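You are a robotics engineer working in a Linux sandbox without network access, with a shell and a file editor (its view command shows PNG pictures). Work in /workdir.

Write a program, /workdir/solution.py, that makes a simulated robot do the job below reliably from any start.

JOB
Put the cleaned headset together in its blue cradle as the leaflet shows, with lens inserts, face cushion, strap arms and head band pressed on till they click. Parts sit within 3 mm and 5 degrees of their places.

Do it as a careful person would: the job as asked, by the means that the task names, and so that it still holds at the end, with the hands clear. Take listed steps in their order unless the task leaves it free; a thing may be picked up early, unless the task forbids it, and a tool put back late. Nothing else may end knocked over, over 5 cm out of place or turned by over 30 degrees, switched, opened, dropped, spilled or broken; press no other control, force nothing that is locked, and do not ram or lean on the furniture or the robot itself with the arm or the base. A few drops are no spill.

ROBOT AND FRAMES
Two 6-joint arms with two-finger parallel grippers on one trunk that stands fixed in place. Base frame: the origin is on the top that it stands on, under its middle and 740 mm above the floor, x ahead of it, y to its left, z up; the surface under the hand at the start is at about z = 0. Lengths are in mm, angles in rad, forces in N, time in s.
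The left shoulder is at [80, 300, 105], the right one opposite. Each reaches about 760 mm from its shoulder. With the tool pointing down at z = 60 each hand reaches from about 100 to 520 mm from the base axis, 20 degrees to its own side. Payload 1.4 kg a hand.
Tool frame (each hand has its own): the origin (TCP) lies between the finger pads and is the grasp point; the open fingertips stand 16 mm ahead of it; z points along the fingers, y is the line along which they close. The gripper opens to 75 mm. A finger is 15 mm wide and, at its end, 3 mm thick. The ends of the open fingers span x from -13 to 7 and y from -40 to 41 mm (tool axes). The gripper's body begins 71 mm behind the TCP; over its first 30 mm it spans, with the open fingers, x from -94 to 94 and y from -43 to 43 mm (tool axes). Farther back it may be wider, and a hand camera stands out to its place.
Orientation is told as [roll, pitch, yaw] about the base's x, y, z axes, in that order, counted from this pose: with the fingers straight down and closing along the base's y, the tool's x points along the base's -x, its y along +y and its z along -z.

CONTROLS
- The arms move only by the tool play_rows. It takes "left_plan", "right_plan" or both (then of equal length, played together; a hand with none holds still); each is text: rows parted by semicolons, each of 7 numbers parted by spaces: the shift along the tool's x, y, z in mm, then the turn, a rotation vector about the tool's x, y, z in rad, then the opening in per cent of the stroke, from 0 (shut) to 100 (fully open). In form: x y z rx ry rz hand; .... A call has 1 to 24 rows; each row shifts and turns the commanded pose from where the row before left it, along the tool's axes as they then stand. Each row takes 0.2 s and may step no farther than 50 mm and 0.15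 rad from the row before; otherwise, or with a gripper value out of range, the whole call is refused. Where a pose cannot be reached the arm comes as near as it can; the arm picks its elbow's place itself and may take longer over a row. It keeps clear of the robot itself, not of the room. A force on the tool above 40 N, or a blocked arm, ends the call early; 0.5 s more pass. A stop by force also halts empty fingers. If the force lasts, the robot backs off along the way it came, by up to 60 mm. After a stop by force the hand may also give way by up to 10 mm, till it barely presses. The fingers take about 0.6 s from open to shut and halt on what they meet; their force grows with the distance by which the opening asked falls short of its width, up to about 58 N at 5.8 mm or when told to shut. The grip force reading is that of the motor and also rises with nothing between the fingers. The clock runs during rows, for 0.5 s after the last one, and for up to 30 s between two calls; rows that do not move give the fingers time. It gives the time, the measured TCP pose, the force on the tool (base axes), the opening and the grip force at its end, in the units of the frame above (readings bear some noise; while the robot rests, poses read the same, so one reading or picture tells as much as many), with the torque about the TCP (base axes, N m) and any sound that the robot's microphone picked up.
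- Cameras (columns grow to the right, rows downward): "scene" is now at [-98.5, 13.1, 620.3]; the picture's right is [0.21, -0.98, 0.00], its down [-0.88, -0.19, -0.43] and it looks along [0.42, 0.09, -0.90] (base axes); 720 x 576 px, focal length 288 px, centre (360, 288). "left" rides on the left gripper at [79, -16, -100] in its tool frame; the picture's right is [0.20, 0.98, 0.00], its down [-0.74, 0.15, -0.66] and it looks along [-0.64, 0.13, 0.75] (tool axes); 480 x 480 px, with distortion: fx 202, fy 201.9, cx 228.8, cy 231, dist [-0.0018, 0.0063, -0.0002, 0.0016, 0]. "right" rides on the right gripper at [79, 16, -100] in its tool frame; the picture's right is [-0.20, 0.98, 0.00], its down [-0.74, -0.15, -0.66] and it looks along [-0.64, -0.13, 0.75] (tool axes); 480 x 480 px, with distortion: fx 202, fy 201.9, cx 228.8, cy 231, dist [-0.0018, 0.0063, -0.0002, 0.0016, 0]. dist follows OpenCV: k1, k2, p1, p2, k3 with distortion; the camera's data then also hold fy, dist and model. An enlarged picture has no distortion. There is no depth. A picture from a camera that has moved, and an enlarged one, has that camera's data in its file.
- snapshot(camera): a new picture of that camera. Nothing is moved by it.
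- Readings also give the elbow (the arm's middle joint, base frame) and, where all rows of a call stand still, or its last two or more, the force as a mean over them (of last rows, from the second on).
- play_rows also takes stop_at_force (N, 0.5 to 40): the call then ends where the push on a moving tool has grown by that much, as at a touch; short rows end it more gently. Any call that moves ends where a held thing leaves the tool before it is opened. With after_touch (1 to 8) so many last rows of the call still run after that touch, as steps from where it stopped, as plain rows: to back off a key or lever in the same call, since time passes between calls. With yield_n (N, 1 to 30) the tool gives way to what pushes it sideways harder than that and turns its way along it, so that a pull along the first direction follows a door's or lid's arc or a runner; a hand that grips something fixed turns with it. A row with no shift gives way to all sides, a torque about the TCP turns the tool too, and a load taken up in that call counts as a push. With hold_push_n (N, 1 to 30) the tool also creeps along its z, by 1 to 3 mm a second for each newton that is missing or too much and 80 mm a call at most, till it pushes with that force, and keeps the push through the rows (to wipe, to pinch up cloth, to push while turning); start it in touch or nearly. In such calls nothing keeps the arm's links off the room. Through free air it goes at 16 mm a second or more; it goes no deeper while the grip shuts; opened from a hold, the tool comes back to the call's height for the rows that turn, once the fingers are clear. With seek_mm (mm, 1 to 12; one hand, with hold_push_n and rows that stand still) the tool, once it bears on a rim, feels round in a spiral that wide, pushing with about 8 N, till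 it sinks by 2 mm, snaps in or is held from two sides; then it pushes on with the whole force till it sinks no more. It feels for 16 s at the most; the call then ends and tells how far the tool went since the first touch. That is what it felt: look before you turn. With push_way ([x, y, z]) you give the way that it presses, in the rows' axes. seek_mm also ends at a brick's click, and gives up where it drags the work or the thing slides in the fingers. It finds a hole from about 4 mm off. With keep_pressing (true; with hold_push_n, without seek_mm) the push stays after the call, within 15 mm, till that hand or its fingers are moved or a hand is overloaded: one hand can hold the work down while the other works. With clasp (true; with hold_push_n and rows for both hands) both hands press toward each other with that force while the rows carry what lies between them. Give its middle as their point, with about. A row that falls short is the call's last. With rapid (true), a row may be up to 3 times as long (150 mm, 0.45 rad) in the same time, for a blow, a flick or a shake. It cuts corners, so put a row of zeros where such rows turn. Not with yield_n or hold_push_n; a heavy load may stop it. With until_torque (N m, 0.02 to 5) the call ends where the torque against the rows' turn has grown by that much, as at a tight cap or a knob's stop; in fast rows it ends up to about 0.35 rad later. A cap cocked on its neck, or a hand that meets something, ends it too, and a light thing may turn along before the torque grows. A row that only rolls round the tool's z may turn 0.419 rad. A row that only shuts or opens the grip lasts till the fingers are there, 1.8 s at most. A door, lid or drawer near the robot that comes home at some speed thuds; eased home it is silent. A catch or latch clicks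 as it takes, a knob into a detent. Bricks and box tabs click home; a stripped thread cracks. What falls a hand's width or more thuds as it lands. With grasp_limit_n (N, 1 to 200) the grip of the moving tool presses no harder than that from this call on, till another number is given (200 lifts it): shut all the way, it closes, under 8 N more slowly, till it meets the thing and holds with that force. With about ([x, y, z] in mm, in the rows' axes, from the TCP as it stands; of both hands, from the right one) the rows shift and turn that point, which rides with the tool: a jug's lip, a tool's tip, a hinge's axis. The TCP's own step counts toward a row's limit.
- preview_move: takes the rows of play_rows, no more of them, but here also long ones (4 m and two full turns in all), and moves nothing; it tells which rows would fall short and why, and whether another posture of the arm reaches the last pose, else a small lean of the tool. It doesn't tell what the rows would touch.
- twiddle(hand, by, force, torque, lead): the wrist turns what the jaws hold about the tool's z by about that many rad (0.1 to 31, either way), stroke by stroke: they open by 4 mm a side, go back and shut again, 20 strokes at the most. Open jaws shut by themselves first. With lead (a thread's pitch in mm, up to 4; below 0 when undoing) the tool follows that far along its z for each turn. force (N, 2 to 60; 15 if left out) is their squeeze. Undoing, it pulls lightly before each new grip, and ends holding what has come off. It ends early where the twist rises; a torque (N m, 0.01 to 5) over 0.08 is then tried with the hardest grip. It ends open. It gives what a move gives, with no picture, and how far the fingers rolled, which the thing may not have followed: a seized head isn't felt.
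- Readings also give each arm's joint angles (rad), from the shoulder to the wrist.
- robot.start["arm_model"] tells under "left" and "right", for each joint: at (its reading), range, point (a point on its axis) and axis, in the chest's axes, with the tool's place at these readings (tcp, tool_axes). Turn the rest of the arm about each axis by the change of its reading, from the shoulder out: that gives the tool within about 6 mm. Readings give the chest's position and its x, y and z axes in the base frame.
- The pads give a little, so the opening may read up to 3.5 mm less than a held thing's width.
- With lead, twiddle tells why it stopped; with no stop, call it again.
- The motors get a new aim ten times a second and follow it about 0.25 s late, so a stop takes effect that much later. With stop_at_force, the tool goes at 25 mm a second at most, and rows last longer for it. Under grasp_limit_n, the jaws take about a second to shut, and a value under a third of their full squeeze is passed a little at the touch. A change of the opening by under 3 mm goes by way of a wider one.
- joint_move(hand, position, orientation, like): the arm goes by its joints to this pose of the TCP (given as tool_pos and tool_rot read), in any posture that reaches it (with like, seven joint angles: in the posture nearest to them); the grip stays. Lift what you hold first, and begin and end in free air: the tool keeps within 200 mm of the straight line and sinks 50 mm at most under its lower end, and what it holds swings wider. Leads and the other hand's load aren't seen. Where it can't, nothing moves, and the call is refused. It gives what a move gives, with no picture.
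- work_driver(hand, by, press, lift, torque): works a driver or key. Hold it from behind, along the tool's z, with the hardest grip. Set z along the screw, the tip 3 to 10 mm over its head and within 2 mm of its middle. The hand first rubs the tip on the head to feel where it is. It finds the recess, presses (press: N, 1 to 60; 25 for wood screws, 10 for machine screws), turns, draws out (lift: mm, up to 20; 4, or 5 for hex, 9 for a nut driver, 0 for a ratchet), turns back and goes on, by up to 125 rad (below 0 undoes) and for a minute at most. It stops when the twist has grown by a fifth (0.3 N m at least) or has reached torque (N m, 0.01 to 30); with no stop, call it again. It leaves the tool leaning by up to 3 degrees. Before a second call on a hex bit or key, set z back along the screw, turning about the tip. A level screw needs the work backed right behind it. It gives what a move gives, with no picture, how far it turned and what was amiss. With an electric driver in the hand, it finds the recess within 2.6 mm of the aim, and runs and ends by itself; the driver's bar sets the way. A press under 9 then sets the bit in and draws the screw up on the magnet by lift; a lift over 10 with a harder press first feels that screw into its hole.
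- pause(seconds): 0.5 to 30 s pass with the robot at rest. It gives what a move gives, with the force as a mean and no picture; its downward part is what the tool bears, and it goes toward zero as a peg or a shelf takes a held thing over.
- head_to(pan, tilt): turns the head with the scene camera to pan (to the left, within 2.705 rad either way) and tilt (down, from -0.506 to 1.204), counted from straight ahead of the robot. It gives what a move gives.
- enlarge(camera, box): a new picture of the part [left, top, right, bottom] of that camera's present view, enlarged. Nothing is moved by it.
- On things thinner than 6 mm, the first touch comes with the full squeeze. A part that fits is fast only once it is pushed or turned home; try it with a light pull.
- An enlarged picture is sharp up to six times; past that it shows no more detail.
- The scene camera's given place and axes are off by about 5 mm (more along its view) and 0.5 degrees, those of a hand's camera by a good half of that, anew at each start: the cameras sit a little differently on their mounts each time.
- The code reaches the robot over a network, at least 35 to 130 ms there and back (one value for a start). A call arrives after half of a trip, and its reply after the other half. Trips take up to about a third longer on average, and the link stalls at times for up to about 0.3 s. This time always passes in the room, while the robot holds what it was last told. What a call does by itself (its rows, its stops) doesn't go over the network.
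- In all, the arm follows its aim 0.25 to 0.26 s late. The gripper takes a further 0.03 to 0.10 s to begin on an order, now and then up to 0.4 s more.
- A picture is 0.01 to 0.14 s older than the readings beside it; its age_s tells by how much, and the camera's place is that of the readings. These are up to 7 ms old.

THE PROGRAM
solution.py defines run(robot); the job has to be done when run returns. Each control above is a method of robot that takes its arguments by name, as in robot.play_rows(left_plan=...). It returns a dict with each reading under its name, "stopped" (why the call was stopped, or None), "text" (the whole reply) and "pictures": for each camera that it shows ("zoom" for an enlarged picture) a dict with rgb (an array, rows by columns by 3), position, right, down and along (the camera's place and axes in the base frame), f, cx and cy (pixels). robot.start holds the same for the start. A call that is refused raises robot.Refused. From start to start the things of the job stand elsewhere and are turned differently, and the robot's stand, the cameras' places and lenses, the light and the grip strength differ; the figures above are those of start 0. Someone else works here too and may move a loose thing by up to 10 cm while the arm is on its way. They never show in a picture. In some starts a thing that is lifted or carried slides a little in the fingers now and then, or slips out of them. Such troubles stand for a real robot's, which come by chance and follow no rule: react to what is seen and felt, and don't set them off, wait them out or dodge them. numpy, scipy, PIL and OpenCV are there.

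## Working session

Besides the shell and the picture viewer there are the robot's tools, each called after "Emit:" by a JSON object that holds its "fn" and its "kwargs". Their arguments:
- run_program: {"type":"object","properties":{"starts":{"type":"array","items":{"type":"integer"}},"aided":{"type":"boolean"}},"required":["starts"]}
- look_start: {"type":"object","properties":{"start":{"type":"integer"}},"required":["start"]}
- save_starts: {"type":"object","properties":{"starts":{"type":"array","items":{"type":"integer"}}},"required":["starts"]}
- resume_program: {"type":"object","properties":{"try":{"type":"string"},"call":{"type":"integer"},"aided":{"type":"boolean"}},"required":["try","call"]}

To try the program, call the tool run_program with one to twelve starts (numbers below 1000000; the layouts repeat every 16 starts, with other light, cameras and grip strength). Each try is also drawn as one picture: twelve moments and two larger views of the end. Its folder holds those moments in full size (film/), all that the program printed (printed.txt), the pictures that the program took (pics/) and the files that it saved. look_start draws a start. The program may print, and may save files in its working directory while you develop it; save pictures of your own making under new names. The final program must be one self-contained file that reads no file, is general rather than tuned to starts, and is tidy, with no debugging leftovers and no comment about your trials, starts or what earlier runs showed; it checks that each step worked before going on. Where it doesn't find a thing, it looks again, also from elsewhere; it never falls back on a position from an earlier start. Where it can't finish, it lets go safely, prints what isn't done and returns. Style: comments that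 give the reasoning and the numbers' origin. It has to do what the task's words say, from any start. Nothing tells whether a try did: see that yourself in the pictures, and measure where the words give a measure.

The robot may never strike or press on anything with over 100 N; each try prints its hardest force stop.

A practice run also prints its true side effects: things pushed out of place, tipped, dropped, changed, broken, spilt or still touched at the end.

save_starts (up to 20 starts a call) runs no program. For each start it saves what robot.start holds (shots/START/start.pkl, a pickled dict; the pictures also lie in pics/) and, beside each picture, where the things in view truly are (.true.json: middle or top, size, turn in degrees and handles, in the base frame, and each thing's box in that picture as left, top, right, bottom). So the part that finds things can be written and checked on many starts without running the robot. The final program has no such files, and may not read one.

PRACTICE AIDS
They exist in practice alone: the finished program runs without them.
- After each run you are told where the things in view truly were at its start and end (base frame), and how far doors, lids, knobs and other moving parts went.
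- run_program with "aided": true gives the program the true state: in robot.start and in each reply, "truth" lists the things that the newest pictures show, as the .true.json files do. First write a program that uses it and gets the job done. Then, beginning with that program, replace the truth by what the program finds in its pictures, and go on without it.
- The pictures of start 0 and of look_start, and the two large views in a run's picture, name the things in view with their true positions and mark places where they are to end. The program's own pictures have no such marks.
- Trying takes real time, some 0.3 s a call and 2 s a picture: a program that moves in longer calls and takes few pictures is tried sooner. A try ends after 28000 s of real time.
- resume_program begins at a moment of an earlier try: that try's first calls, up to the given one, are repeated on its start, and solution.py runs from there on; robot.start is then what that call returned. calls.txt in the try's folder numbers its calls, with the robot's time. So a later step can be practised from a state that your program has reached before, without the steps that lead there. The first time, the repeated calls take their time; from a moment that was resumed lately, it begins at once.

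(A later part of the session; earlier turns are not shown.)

```bash
cd /workdir; for s in 7 10; do echo "## $s"; grep -v "^  confirm.*head .* True" runs/024_start$s/log.txt | sed -n '/== lens/,/cradle is not seen/p' | cut -c1-170 | head -52 | tail -44; done
```

```text
## 7
  sight [43]  2 ins94 cra94 vis92 blo92 arm0 arm0 | [-0.8 -0.6  0.6  0.  -0.   0.2] [-0.  0. -0.  0. -0. -0.]
  sight [44, 45]  2 cra90/93 vis93/84 blo94 arm0 arm0 ins95/85 | [ 0.2 -0.3  0.2 -0.  -0.1  0. ] [ 0.1  0.  -0.1  0.  -0.1 -0. ]
   miss 0.3 10.4 F [-3.2, 0.1, -0.1]
   lowered to [3.2 1.1 3.2] clicks False
   lowered to [4.2 1.6 7.5] clicks False
  sight [46, 47]  2 cra94/91 vis93/84 blo93 arm0 arm0 ins93/87 | [ 0.1 -0.4  0.2 -0.1  0.2  0.2] [-0.   0.  -0.1  0.  -0.  -0. ]
   miss 4.5 7.4 F [6.7, 1.4, 5.2]
 fit_on FAIL off [ 4.5  0.2  7.4  0.2 -0.3 -0.2] F [6.7, 1.4, 5.2] clicks False t 168.9
the lens insert did not slip on
  feel [48]  2 ins95 | [0. 0. 0. 0. 0. 0.] [-0.  -0.1  0.2 -0.   0.2  0.5]
  sight [49]  2 ins95 cra91 vis92 blo97 arm0 arm92 | [ 0.1 -0.3  0.5 -0.1  0.1  0.1] [-0.  0. -0.  0. -0. -0.]
  sight [50]  2 ins94 cra92 vis92 blo93 arm0 arm0 | [-0.7 -1.1 -0.   0.  -0.   0.3] [-0.  0. -0.  0. -0. -0.]
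  sight [51, 52]  2 cra93/92 vis93/85 blo93 arm0 arm0 ins95/86 | [-0.  -0.6  0.2  0.1 -0.  -0. ] [ 0.1  0.  -0.1  0.  -0.1 -0. ]
   miss 1.0 10.7 F [-3.4, -0.1, 0.3]
   lowered to [2.6 0.1 1.2] clicks False
   lowered to [ 1.3 -0.   1. ] clicks False
  sight [53, 54]  2 cra95/92 vis94/84 blo96 arm0 ins92/85 | [ 0.1 -0.1  0.5 -0.   0.1  0. ] [ 0.1  0.  -0.1  0.  -0.  -0. ]
   miss 1.2 0.4 F [6.5, 1.9, 3.1]
 fit_on  off [ 1.1 -0.4  0.4  0.1  0.2 -0.2] F [6.5, 1.9, 3.1] clicks False t 188.9
  >> 197.3 heard snap
 press  off [-2.1 -0.1 -3.8 -0.   0.5  0.1] F [3.3, 0.2, 20.6] clicks True t 197.3
   miss 2.1 -3.8 F [3.3, 0.2, 20.6]
  >> 198.7 heard pop
the lens insert did not go home
  confirm face cushion hidden [ 480.3 -540.8]
== lens insert [ 345.7 -199.9   15.1] right w 46 lean 1 seat [ 300.2 -154.4   53.1  -45.2] t 207.4 real 361
  sight [61]  1 cra93 vis86 ins100 | [-2.6  0.3 -0.4 -0.1 -0.3  0.1] 
  sight [62]  1 cra94 vis94 ins100 | [-0.3  0.4  0.4 -0.  -0.  -0. ] 
  sight [63]  1 cra0 vis96 ins99 | [-0.4  0.2 -0.1 -0.1  0.1  0.1] 
  >> 230.0 heard snap
 held 43.9 off plan [ 0.2 -0.4  0.1 -0.   0.2 -0.2]
  >> 232.5 heard pop
  feel [64]  3 ins100 | [0. 0. 0. 0. 0. 0.] [-3.8  0.8 16.1 -0.8 -2.5  0.3]
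  >> 234.4 stopped stopped in row 1 (right hand): the held thing left the tool; the commanded pose is now the measured one
 fit_on FAIL off [-67.9  19.9   9.5   4.5  -0.2 164.7] F [-2.2, -1.2, -0.4] clicks False t 234.4
right arm: stopped in row 1 (right hand): the held thing left the tool; the commanded pose is now the measured one
  confirm face cushion hidden [ 480.3 -540.8]
 look_round head for ['lens insert']
  confirm [70] head lens insert False [28] [ 300.2 -154.4   55.1  -45.1] from guess 0
  confirm [71] head lens insert False [23] [ 345.4 -199.7   55.1  -45.1] from guess 0
 look_round left for ['lens insert']
  confirm lens insert hidden [ 300.2 -154.4]
  confirm lens insert hidden [ 345.4 -199.7]
 look_round right for ['lens insert']
## 10
  sight [31]  1 ins88 | [-0.1  0.3 -0.   0.   0.1 -0. ] 
 held 44.0 off plan [-0.3 -0.3 -0.8  0.1  0.1 -0. ]
  feel [32]  2 ins92 | [0. 0. 0. 0. 0. 0.] [ 0.2  0.6 -0.9 -0.1 -0.4  0.4]
  sight [33]  4 ins82 cra69 vis82 ban0 blo87 arm81 cus73 fra93 | [ 1.1  2.7  4.5 -0.3  0.7  0.3] [ 0. -0.  0.  0.  0. -0.]
  sight [34]  4 ins81 cra70 vis85 blo90 arm0 cus85 fra0 | [-0.2  0.4 -0.6 -0.1 -0.1  0. ] [ 0. -0.  0.  0.  0. -0.]
   trim left [-0.4  0.4  1.4] leeway 0.55
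  sight [35, 36]  4 cra76/93 vis83/83 blo91 arm0 cus84 fra100 ins80/85 | [-0.   0.2  0.  -0.1 -0.2 -0.1] [ 0.1  0.1 -0.   0.  -0.  -0. ]
   miss 0.6 12.4 F [-1.2, 2.0, 0.0]
   lowered to [-0.1 -0.3  0. ] clicks False
   lowered to [ 0.2 -0.5  0.8] clicks False
  sight [37, 38]  4 cra76/94 vis82/83 blo85 arm0 cus91 fra0 ins75/88 | [ 0.2  0.5  0.5 -0.1  0.  -0.1] [ 0.1  0.  -0.   0.  -0.  -0. ]
   miss 0.4 0.2 F [5.2, -6.2, 3.5]
 fit_on  off [ 0.4  0.2  0.2  0.1 -0.2  0.2] F [5.2, -6.2, 3.5] clicks False t 125.2
  >> 133.9 heard snap
 press  off [-1.8  0.3 -3.9 -0.1 -0.1 -0.4] F [0.6, -1.8, 20.3] clicks True t 133.9
   miss 1.8 -3.9 F [0.6, -1.8, 20.3]
  >> 135.3 heard pop
the lens insert did not go home
== lens insert [313.   16.2 -29.4] right w 46 lean 14 seat [313.2  16.   53.1 -89.7] t 147.5 real 271
  sight [46]  1 cra84 vis77 ins93 | [ 8.1 -9.   7.2 -0.3  0.3  0.5] 
  sight [47]  1 cra83 vis89 ins78 | [-1.3  0.7  0.7 -0.1 -0.1  0.1] 
  sight [48]  1 cra0 vis84 ins79 | [ 0.8 -0.8  0.1 -0.2 -0.1 -0.1] 
  >> 176.8 heard snap
 held 44.0 off plan [-0.3  0.3  0.3 -0.1 -0.1 -1.1]
  feel [49]  3 ins76 | [0. 0. 0. 0. 0. 0.] [ 0.1 -0.6 -0.5 -0.7  0.1  0.3]
  >> 182.0 heard pop
  sight [50] FAIL 4 ins93 cra34 vis20 fra34 ins0 | [0. 0. 0. 0. 0. 0.] [-0.4  0.   0.7 -0.7  3.6  0.2]
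 fit_on FAIL off [-0.2  1.8 44.4  0.2 -0.7  0.1] F [4.6, 4.1, 2.7] clicks False t 182.0
the cradle is not seen where it should be
== lens insert [ 193.6 -112.    11.9] left w 46 lean 15 seat [313.1  16.1  53.1 -89.8] t 237.4 real 407
  sight [65]  1 ins95 | [ 2.8 -4.4  1.3  0.1 -1.5 -0.3] 
  sight [66]  1 ins96 | [ 0.2  0.3  0.5 -0.  -0.1 -0. ] 
  sight [67]  1 ins90 | [-1.4  0.4 -0.   0.1 -0.   0. ] 
   trim left [-0.6 -0.7  0.7] leeway 0.33
 held 44.4 off plan [-1.  -1.   0.5 -0.3 -1.7  1.2]
  feel [68]  3 ins83 | [0. 0. 0. 0. 0. 0.] [ 1.2  1.3 -0.3  0.4  0.3  0.1]
  sight [69] FAIL 3 ins100 cra82 vis19 cus94 ins84 | [0. 0. 0. 0. 0. 0.] [ 0.  0.  0. -0.  0. -0.]
 fit_on FAIL off [ 1.6  2.7 38.5 -3.6  0.3  0.4] F [-2.3, -0.5, 0.4] clicks False t 291.0
the cradle is not seen where it should be
== lens insert [ 196.2 -110.  -178.3] right w 46 lean 15 seat [313.1  16.1  53.1 -89.8] t 359.4 real 599
  sight [84]  1 ins95 | [-2.5 -1.4 -3.6 -0.6 -1.3  0.1] 
  sight [85]  1 ins92 | [-0.7  0.1  0.9 -0.1 -0.2  0. ] 
  sight [86]  1 ins90 | [ 0.1  0.4 -0.2  0.  -0.1  0. ] 
 held 44.0 off plan [-0.1 -0.2  1.   0.2 -0.1  1.2]
```

```bash
cd /workdir && wc -l src/*.py && cat src/80_job.py
```

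```text
   73 src/10_poses.py
   95 src/20_kin.py
  239 src/30_shapes.py
  235 src/40_fit.py
  172 src/50_arm.py
   88 src/60_parts.py
   64 src/70_find.py
  236 src/75_scene.py
  184 src/77_plan.py
  284 src/80_job.py
 1670 total
# ---------------------------------------------------------------------------
# The job
# ---------------------------------------------------------------------------


class Job:
    def __init__(self, robot):
        self.robot, self.scene = robot, Scene(robot)
        self.planner = Planner(self.scene)

    # ----- moving through free air

    def travel(self, arm, goal):
        arm.recall(goal)
        arm.follow(Room(self.scene, arm, arm.held).route(arm.q, goal))
        if arm.adrift:
            arm.anchor()
            arm.adrift = False

    def swing(self, arm, goal):
        if np.abs(arm.q - goal).max() < 0.1:
            return
        if self.scene.known:
            self.travel(arm, goal)
        else:
            arm.follow(np.linspace(arm.q, goal, 12)[1:])

    def park(self):
        for arm in self.scene.arms:
            self.swing(arm, PARKED)

    def approach(self, arm, tool, target):
        """Come down to a tool pose, given as a function, looking at the target on the way.

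        Before the first look the hand may be 25 mm from where it is read, so that is taken 30 mm clear of everything.
        """
        room, q = Room(self.scene, arm, arm.held), inverse(arm.side, tool())
        lift = max(np.arange(0.06, 0.45, 0.03),
                   key=lambda by: min(room.gaps(arm_spheres(arm.side, lifted(q, by), arm.load())).min(), 30) - 10 * by)
        self.travel(arm, lifted(q, lift))
        arm.way_out = arm.tool.local
        for doubt, end in ((7, lift / 2), (2, 0)) if lift > 0.13 else ((7, 0),):
            if target:
                self.scene.sight(arm, target, doubt)
            arm.follow(np.linspace(arm.q, lifted(inverse(arm.side, tool()), end), 6)[1:])

    def withdraw(self, arm):
        way_out, arm.way_out = arm.way_out, None
        if way_out is not None:
            arm.line(way_out, 6)

    # ----- finding

    def get_ready(self):
        """Fold the arms out of the head's sight, find everything, and let each hand take its bearings on the cradle."""
        for arm in self.scene.arms:
            up = lifted(arm.q, 0.3)
            arm.follow(np.vstack([np.linspace(arm.q, up, 5)[1:], np.linspace(up, np.r_[up[0], FOLDED], 10)[1:]]))
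            self.scene.calibrate(arm)
        self.park()
        self.find([self.scene.cradle], [None])
        self.find(self.scene.parts, [None], False)
        for arm in self.scene.arms:
            x, y, _ = self.scene.cradle.world[:3, 3] - arm_base(arm.side)
            self.swing(arm, np.r_[np.clip(-SIDES[arm.side] * np.arctan2(y, x) - 0.3, -0.8, 0.7), FOLDED])
            with contextlib.suppress(Setback):
                self.scene.sight(arm, self.scene.cradle, 10)
            self.park()

    def find(self, wanted, eyes, insist=True):
        """Look for the wanted things, and while one is missing again with the arms swung elsewhere."""
        scene = self.scene
        for lookout in [PARKED] + LOOKOUTS:
            if all(thing in scene.known for thing in wanted):
                break
            for arm in scene.arms:
                with contextlib.suppress(Setback):
                    self.swing(arm, lookout)
            for eye in eyes:
                if any(thing not in scene.known for thing in wanted):
                    scene.look_round(eye)
        self.park()
        lacking = [thing.name for thing in wanted if thing not in scene.known]
        if lacking and insist:
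            raise Setback("not found: " + ", ".join(lacking))

    # ----- taking up

    def pick(self, arm, part, grasp):
        """Grip the part; tells the tool's pose there."""
        scene = self.scene
        turn = Room(scene, arm, part).best_turn(part, Place(part.world, None, LIFT - 8), grasp)[1]
        part.local = part.local @ turn

        def tool(back=np.eye(4)):
            return part.world @ grasp.tool @ back

        arm.opening = grasp.opening
        self.approach(arm, lambda: tool(BACK_OFF), part)
        arm.way_out = tool(BACK_OFF)
        for back in (5, 0):
            scene.sight(arm, part, 2)
            arm.line(tool(pose(-back * Z)), 6)
        if arm.trim(tool(), [PAD], 1.0, 3) > 3.5:  # half the room beside each finger
            raise Setback(f"the fingers do not get round the {part.name}")
        arm.grip(0)
        # The pads give by up to 3.5 mm; on a strap they may have caught the collar, which is 6 mm thicker.
        if not max(grasp.width - 4.5, 2) < arm.reading("width") < grasp.width + 7:
            arm.grip(grasp.opening)
            scene.forget(part)
            raise Setback(f"the fingers missed the {part.name}")
        part.ride(arm.tool)
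        arm.held, arm.way_out, arm.latched = part, raised(arm.tool.local, LIFT), False
        return arm.tool.local

    # ----- putting down

    def put(self, arm, grasp, place):
        """Bring the held part to a place and let it go there."""
        scene, part = self.scene, arm.held
        strain, turn = Room(scene, arm, part).best_turn(part, place, Grasp(inv(part.local), grasp.width), 0.02)
        if strain == np.inf:
            raise Setback(f"the {part.name} cannot be put there as it lies in the fingers")
        goal, final, flat = Place(place.local @ turn, place.parent, place.entry), place in part.seats, False
        try:
            if place.parent:
                self.fit_on(arm, goal, 0 if final else 3)  # on a stopover it is let go short of the catch
                flat = final and self.press(arm, goal)
                if self.miss(arm, goal)[1] > min(goal.entry / 2, 8):
                    raise Setback(f"the {part.name} sticks too high on its guides to be let go")
            else:
                self.set_down(arm, self.tool_over(arm, goal, 0), 12)
        except Setback:
            if not arm.latched:
                raise
        part.parent, part.local = None, goal.world
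        self.let_go(arm)
        # Only a catch that still holds with the hand off counts. Otherwise the part is loose, and is gripped anew.
        if (arm.latched if part.has_catch else flat):
            part.seat = place
            part.ride(scene.visor)
        elif final:
            raise Setback(f"the {part.name} did not go home")

    def let_go(self, arm):
        arm.held, arm.way_out = None, None
        with contextlib.suppress(Setback):
            arm.send([arm.q])  # take the push off before the fingers open
        arm.way_out = arm.tool.local @ BACK_OFF
        try:
            arm.grip(min(arm.reading("width") + 15, STROKE))
            self.withdraw(arm)
        except Setback as setback:
            self.recover(setback)

    def tool_over(self, arm, goal, height):
        return raised(goal.world, height) @ inv(arm.held.local)

    def miss(self, arm, goal):
        """How far the held part's mates are from their places: sideways, and the highest one's height."""
        off = apply(arm.held.world, arm.held.mates) - apply(goal.world, arm.held.mates)
        return norm(off[:, :2]).max(), off[:, 2].max()

    def lower(self, arm, tool, depth):
        """Go down the upright through a tool pose till something stops the hand, at most to this depth under it.

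        A step is 6 mm, so what is met is pressed with about 6 N.
        """
        height = (arm.tool.local - tool)[2, 3]
        while height > 1 - depth and not arm.latched:
            arm.line(raised(tool, max(height - 6, -depth - 1)), 3, False)
            before, height = height, (arm.tool.local - tool)[2, 3]
            if height > before - 1.5:
                return

    def set_down(self, arm, tool, clearance):
        self.approach(arm, lambda: raised(tool, clearance), None)
        self.lower(arm, tool, 25)

    def fit_on(self, arm, goal, height):
        """Line the part up just over its guides, then lower it on them to a height."""
        scene, part, target = self.scene, arm.held, goal.lineage()[-1]
        self.approach(arm, lambda: self.tool_over(arm, goal, goal.entry + 7), target)
        scene.sight(arm, target, 2)
        for _ in range(4):
            if arm.trim(self.tool_over(arm, goal, goal.entry + 3), apply(part.local, part.mates), 0.7) > 5:
                raise Setback(f"something keeps the {part.name} from its place")
            scene.sight(arm, target, 1, True)
            if self.miss(arm, goal)[0] < 1:  # the guides' chamfers take up about 2 mm
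                break
        arm.way_out = self.tool_over(arm, goal, goal.entry + 8)
        # Till the guides have it, it goes down turned as it is: a joint that stands still adds no scatter.
        shift = (apply(goal.world, part.mates) - apply(part.world, part.mates)).mean(0)
        self.lower(arm, pose(shift + (goal.entry - 3) * Z) @ arm.tool.local, 0)
        self.lower(arm, self.tool_over(arm, goal, height), 0)
        if not arm.latched:
            scene.sight(arm, target, 1.5, True)
            aside, above = self.miss(arm, goal)
            if aside > (5 if above < goal.entry - 3.5 else 1.5):  # beside a guide, or on top of one
                raise Setback(f"the {part.name} did not slip on")

    def press(self, arm, goal):
        """Press ever harder till it clicks or, if it has no catch, lies flat; tells whether it did."""
        part, aim = arm.held, arm.aim
        for force in (4, 8, 12, 16, 20, 24, 28, None):
            if arm.latched if part.has_catch else self.miss(arm, goal)[1] < 1.5:
                return True
            arm.send([aim + arm.lean(-force * Z, apply(part.world, part.mates).mean(0)) if force else arm.q])
        self.scene.sight(arm, self.scene.cradle, 1.5, True)
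        return False

    # ----- the whole

    def recover(self, setback):
        """Find out whether the hands still hold what they did, and take them out of tight places."""
        print(setback)
        for arm in self.scene.arms:
            with contextlib.suppress(Setback):
                if arm.held:
                    arm.send([], rest=4)
                    if arm.reading("width") < 2:
                        self.scene.forget(arm.held)
                        arm.held = None
                self.withdraw(arm)

    def deliver(self, arm, grasp, place, origin):
        """Put the held part in its place; failing that, where it can be gripped anew; failing that, back."""
        part = arm.held
        for attempt in range(8):
            try:
                self.withdraw(arm)
                if attempt < 6:
                    self.scene.feel(arm)
                    if attempt >= 4:
                        place = self.planner.stopover(part, arm, Grasp(inv(part.local), grasp.width))
                    return self.put(arm, grasp, place)
                self.set_down(arm, origin, LIFT)
                break
            except Setback as setback:
                self.recover(setback)
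                if not arm.held:
                    return
        self.scene.forget(part)
        self.let_go(arm)

    def install(self, like):
        """Fit one of these like parts, or bring it a stage nearer."""
        scene = self.scene
        self.park()
        scene.review()
        self.find(like, [None] + scene.arms)
        part, arm, grasp, place = self.planner.plan(like)
        self.planner.tries[arm, grasp] += 1
        try:
            origin = self.pick(arm, part, grasp)
        except Setback:
            self.planner.tries[arm, grasp] += 4 * (part in scene.known)  # if the part is there, the grasp is at fault
            raise
        self.deliver(arm, grasp, place, origin)

    def work(self):
        self.get_ready()
        for name in dict.fromkeys(part.name for part in self.scene.parts):
            for attempt in itertools.count():
                like = [part for part in self.scene.parts if part.name == name and not part.seat]
                if not like:
                    break
                if attempt == 10:
                    raise Setback(f"the {name} will not go on, and the later parts must wait for it")
                try:
                    self.install(like)
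                except Setback as setback:
                    self.recover(setback)


def run(robot):
    job = Job(robot)
    for step in (job.work, job.park):
        try:
            step()
        except Setback as setback:
            job.recover(setback)
    undone = [part.name for part in job.scene.parts if not part.seat]
    print("Not fitted: " + ", ".join(undone) if undone else "The headset is together.")
```

```bash
cd /workdir && cat src/50_arm.py src/60_parts.py
```

```text
# ---------------------------------------------------------------------------
# Driving an arm. Each joint is a spring with friction: it stops short of its
# command by a lag, and beyond that it pushes in proportion.
# ---------------------------------------------------------------------------

STROKE = 75.0
STIFFNESS = np.array([80, 80, 80, 10, 10, 10]) * 1e3  # N mm a rad, from command, reading and force in a press
USUAL_LAG = np.array([7, 16, 19, 21, 19, 16]) * 1e-3
SCATTER = 0.003  # a joint that is moved comes to rest about this far from its aim
LEVERS = np.array([450, 450, 350, 220, 200, 130])  # mm a rad, about the most that each joint moves anything


class Setback(Exception):
    """A step did not come off; the state has to be looked at afresh."""


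class Arm:
    def __init__(self, robot, side):
        self.robot, self.side, self.reply = robot, side, robot.start
        self.command, self.opening = self.read_pose(), STROKE
        self.bias = np.zeros(6)  # true joint angles less the read ones
        self.sightings = []  # postures, each with the bias seen there
        self.lag = {1: USUAL_LAG.copy(), -1: -USUAL_LAG}
        self.tool = Frame(self.command)
        self.camera = Frame(inv(self.command) @ camera_pose(robot.start["pictures"][side]), self.tool)
        self.gripper = Thing("gripper", gripper_shape(STROKE), self.tool)
        self.held, self.latched = None, False
        self.adrift = False  # a call broke off in a tight place, so the commanded pose may be a little different
        self.way_out = None  # in a tight place: the tool pose to withdraw to

    def reading(self, name):
        return self.reply[f"{self.side}_{name}"]

    def read_pose(self):
        return pose(self.reading("tool_pos"), Rotation.from_euler("xyz", self.reading("tool_rot")).as_rotvec()) @ DOWN

    @property
    def q(self):
        return inverse(self.side, self.read_pose()) + self.bias

    @property
    def aim(self):
        return inverse(self.side, self.command) + self.bias

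    def spheres(self):
        return arm_spheres(self.side, self.q, hand_spheres(self.side, self.reading("width")))

    def load(self):
        """The hand and what it holds, as spheres in the tool frame."""
        hand = hand_spheres(self.side, max(self.opening, self.reading("width")))
        if not self.held:
            return hand
        return np.vstack([hand, np.c_[apply(self.held.local, self.held.spheres[:, :3]), self.held.spheres[:, 3]]])

    def take_in(self, reply):
        self.reply = reply
        self.tool.local = forward(self.side, self.q)
        self.gripper.mesh = gripper_shape(self.reading("width"))
        self.listen(reply)

    def listen(self, reply):
        """A catch snaps as it takes and pops as it lets go."""
        heard = str(reply.get("heard"))
        self.latched = "snap" in heard or self.latched and "pop" not in heard

    def trust_sight(self):
        """Keep the difference between the seen and the read pose for the next moves."""
        self.bias = self.bias + inverse(self.side, self.tool.local) - self.q
        self.sightings.append((self.q, self.bias))

    def recall(self, goal):
        """The bias changes with the posture: take it from the sightings nearest to the goal."""
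        if self.sightings:
            postures, biases = np.array(self.sightings).transpose(1, 0, 2)
            self.bias = np.average(biases, 0, (norm((postures - goal) * LEVERS) ** 2 + 30 ** 2) ** -2)
            self.tool.local = forward(self.side, self.q)

    def send(self, aims, rest=2, **options):
        """Command these joint angles one after another, in as many rows as their steps need."""
        steps, q0 = [], self.aim
        for q in aims:
            q = np.clip(q - self.bias, LOWEST + 0.01, HIGHEST - 0.01) + self.bias
            step = twist(inv(forward(self.side, q0)) @ forward(self.side, q))
            count = int(max(norm(step[:3]) / 42, norm(step[3:]) / 0.13)) + 1  # a row may go 50 mm and 0.15 rad
            steps += list(np.linspace(q0, q, count + 1)[1:])
            q0 = q
        steps += [q0] * rest
        for first in range(0, len(steps), 24):
            rows, command = [], self.command
            for q in steps[first:first + 24]:
                row = np.round(twist(inv(command) @ forward(self.side, q - self.bias)), 5)
                command = command @ pose(row[:3], row[3:])
                rows.append(" ".join(f"{v:.5f}" for v in row) + f" {100 * self.opening / STROKE:.1f}")
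            try:
                self.take_in(self.robot.play_rows(**{f"{self.side}_plan": ";".join(rows)}, **options))
            except self.robot.Refused as refusal:
                raise Setback(f"{self.side} arm: {refusal}") from None
            self.command = command
            if self.reply["stopped"] or "short by" in self.reply["text"]:
                self.command, self.adrift = self.read_pose(), True
                if "commanded pose is now the measured one" not in self.reply["text"]:
                    self.anchor()
                raise Setback(f"{self.side} arm: {self.reply['stopped'] or 'a row fell short'}")

    def anchor(self):
        """Make the commanded pose known again after a broken call: rows only tell steps, joint_move tells a pose."""
        with contextlib.suppress(self.robot.Refused):
            self.take_in(self.robot.joint_move(
                hand=self.side, position=self.command[:3, 3].tolist(), like=list(self.reading("joint angles")),
                orientation=Rotation.from_matrix((self.command @ DOWN)[:3, :3]).as_euler("xyz").tolist()))

    def follow(self, path, free=True):
        """Go through these joint angles, each joint commanded ahead by its lag."""
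        start, aims, way = self.q, [], np.zeros(6)
        lag = np.clip(self.aim - start, self.lag[-1] / 2, self.lag[1] / 2)  # half way in, friction holds a joint still
        before = start
        for q in path:
            going = np.abs(q - before) > 0.0015
            way = np.where(going, np.sign(q - before), way)
            before = np.where(going, q, before)
            lag = np.where(way > 0, self.lag[1], np.where(way < 0, self.lag[-1], lag))
            aims.append(before + lag)
        self.send(aims)
        if free:
            left = self.aim - self.q
            for s in BOTH:
                # The lag is known where the joint slid, and at least this large where it stuck.
                known = (way == s) & ((np.abs(self.q - start) > 0.003) | (s * left > s * self.lag[s]))
                seen = s * np.clip(s * left, 0, 2 * USUAL_LAG)
                self.lag[s] = np.where(known, (self.lag[s] + seen) / 2, self.lag[s])

    def line(self, T, step=10, free=True):
        """Move the tool straight to T."""
        start = self.tool.local
        way = twist(inv(start) @ T)
        count = int(max(norm(way[:3]) / step, norm(way[3:]) / 0.06)) + 1
        path = [inverse(self.side, start @ pose(way[:3] * t, way[3:] * t)) for t in np.arange(1, count + 1) / count]
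        if min(leeway(q - self.bias) for q in path) < -0.03:
            raise Setback(f"{self.side} arm: out of reach")
        self.follow(path, free)

    def trim(self, T, points, within, tries=6):
        """Bring points of the tool frame to where they lie with the tool at T; tells the miss that is left.

        Every joint that moves adds its scatter, so each try moves only those that gain more than they add.
        Height counts less than the level miss, and a turn counts as its travel at 25 mm.
        """
        weights = np.r_[np.tile([1, 1, 0.5], len(points)) / np.sqrt(len(points)), [25] * 3]
        for attempt in itertools.count():
            now, q = self.tool.local, self.q
            miss = weights * np.r_[(apply(T, points) - apply(now, points)).ravel(), twist(T @ inv(now))[3:]]
            if norm(miss) < within or attempt == tries:
                return norm(miss)
            frames, axes, _ = joint_frames(self.side, q)
            slopes = weights[:, None] * np.vstack([jacobian(self.side, q, p) for p in apply(now, points)]
                                                  + [np.array([F[:3, :3] @ a for F, a in zip(frames, axes)]).T])
            options = []
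            for used in list(itertools.product((0, 1), repeat=6))[1:]:
                part = slopes * used
                change = np.linalg.solve(part.T @ part + 10 * np.eye(6), part.T @ miss)
                options.append((norm(miss - part @ change) ** 2 + SCATTER ** 2 * (part ** 2).sum(), tuple(change)))
            self.follow([q + min(options)[1]])

    def lean(self, force, point):
        """The change of command that makes the tool push with this force at this point."""
        return jacobian(self.side, self.q, point).T @ force / STIFFNESS

    def grip(self, opening, limit=200):
        self.opening = opening
        self.send([], rest=6, grasp_limit_n=limit)


# ---------------------------------------------------------------------------
# The parts, their places, and the ways to hold them
# ---------------------------------------------------------------------------

FALLEN = np.pi / 2 - 0.032  # a strap or the band on its side rests on one end and on its collar or block


class Grasp:
    """The tool's pose in a part's frame, the width gripped there, and how much it is disliked."""

    def __init__(self, tool, width, cost=0.0):
        self.tool, self.width, self.cost = tool, width, cost
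        self.opening = min(width + 14, STROKE)


def grasps(place, acrosses, leans, width, cost=0.0, depth=0.0):
    """The pads at a place or by a depth past it, closing level at these angles from y, the tool leaning forward.

    Upright grasps are liked best: the camera then looks down on the work.
    """
    return [Grasp(pose(place, across * Z) @ DOWN @ pose(turn=-np.radians(lean) * Y) @ pose(depth * Z - PAD), width,
                  cost + abs(lean) / 30) for across in acrosses for lean in leans]


class Place(Frame):
    """Where a part can be put. entry: how far above it the part first meets its guides."""

    def __init__(self, local, parent=None, entry=0.0):
        super().__init__(local, parent)
        self.entry = entry


class Part(Thing):
    """A part of the headset.

    mates: its points that meet the guides of its seat. turns: about z, after which it looks the same.
    """

    def __init__(self, name, mesh, colour, seats, mates, turns, holds, mixups=(0,)):
        super().__init__(name, mesh, None, [(colour, mesh.surface(90))], mixups)
        self.seats, self.mates, self.holds = seats, np.array(mates, float), holds
        self.turns = [pose(turn=2 * np.pi * k / turns * Z) for k in range(turns)]
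        self.spheres = np.c_[mesh.surface(120), np.full(120, 3)]
        self.has_catch = True
        self.seat = None  # set once the part is home
        self.last_seen = np.full(2, np.inf)  # where over the table it went missing


def make_parts(visor):
    """The parts in the leaflet's order. The pads' middle is 8 mm from the fingertips' rim."""
    def seats(top, *places):
        return [Place(pose(place), visor, top - place[2]) for place in places]

    def ring(name, mesh, colour, height, width):
        holds = grasps((0, 37, 10), [0, np.pi], flat, width)
        for s in BOTH:  # off its middle a ring is pressed on unevenly
            holds += grasps((s * 38, -37, 10), [0, np.pi], flat, width, 3)
        return Part(name, mesh, colour, seats(PIN_TOP, (0, 0, height)), [(s * PIN, 0, 0) for s in BOTH], 1, holds, (0, np.pi))

    def lens():
        # The fingertips stay 4.5 mm above its foot: if they meet the visor first, they take the push off the catch.
        holds = grasps((0, 0, 12), [0], flat, 46) + grasps((0, 0, 12), [0], [-30], 46, 2)
        part = Part("lens insert", lens_shape(), "orange", barrels, [(0, 0, 0)], 24, holds)
        part.marks = [("orange", part.cloud[norm(part.cloud[:, :2]) > 18][::10])]
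        return part

    def strap():
        holds = grasps((0, 0, 110.5), [np.pi / 2], steep, 6) + grasps((0, 0, 110.5), [0], steep, 22, 1)
        for leans in (np.array([45, 60, 90]), np.array([-45, -60, -90])):  # lying, it is taken with the pads 10 mm up
            holds += grasps((-3.5 * np.sign(leans[0]), 0, 110.5), [0], leans, 22, 3)
        part = Part("strap arm", strap_shape(), "white", sockets, [(0, 0, 0)], 2, holds, (0, np.pi))
        part.rests = [pose([-60, 0, 2.9], FALLEN * Y)]
        return part

    # The wrist cannot point straight down at the height of the straps' tips, so there the tool has to lean.
    flat, steep, fallen = (0, 15, 30, -15), (0, 10, 20, 28, 36, 44, 52, 60), (75, 90, -45, -60, -75, -90)
    barrels = seats(BARREL_TOP, *[(s * BARREL[0], BARREL[1], PLATE) for s in BOTH])
    sockets = seats(PLATE, *[(s * SOCKET, 0, 23) for s in BOTH])
    spacer = ring("spacer frame", spacer_shape(), "grey", PLATE, 7.7)
    spacer.has_catch = False
    cushion = ring("face cushion", cushion_shape(), "black", PLATE + 10, 12.6)
    # The band is the heaviest part, so its block goes deep between the fingers. End to end only its top can be had.
    band = Part("head band", band_shape(), "white", seats(143, (0, 0, 121.5)), [(s * SOCKET, 0, 0) for s in BOTH], 2,
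                grasps((0, 0, 80), [0], steep, 33.5, depth=14) + grasps((0, 0, 86.5), [np.pi / 2], steep + fallen, 61.8, 4))
    band.rests.append(pose([0, 45, 14.4], FALLEN * X))
    return [lens(), lens(), spacer, cushion, strap(), strap(), band]
```

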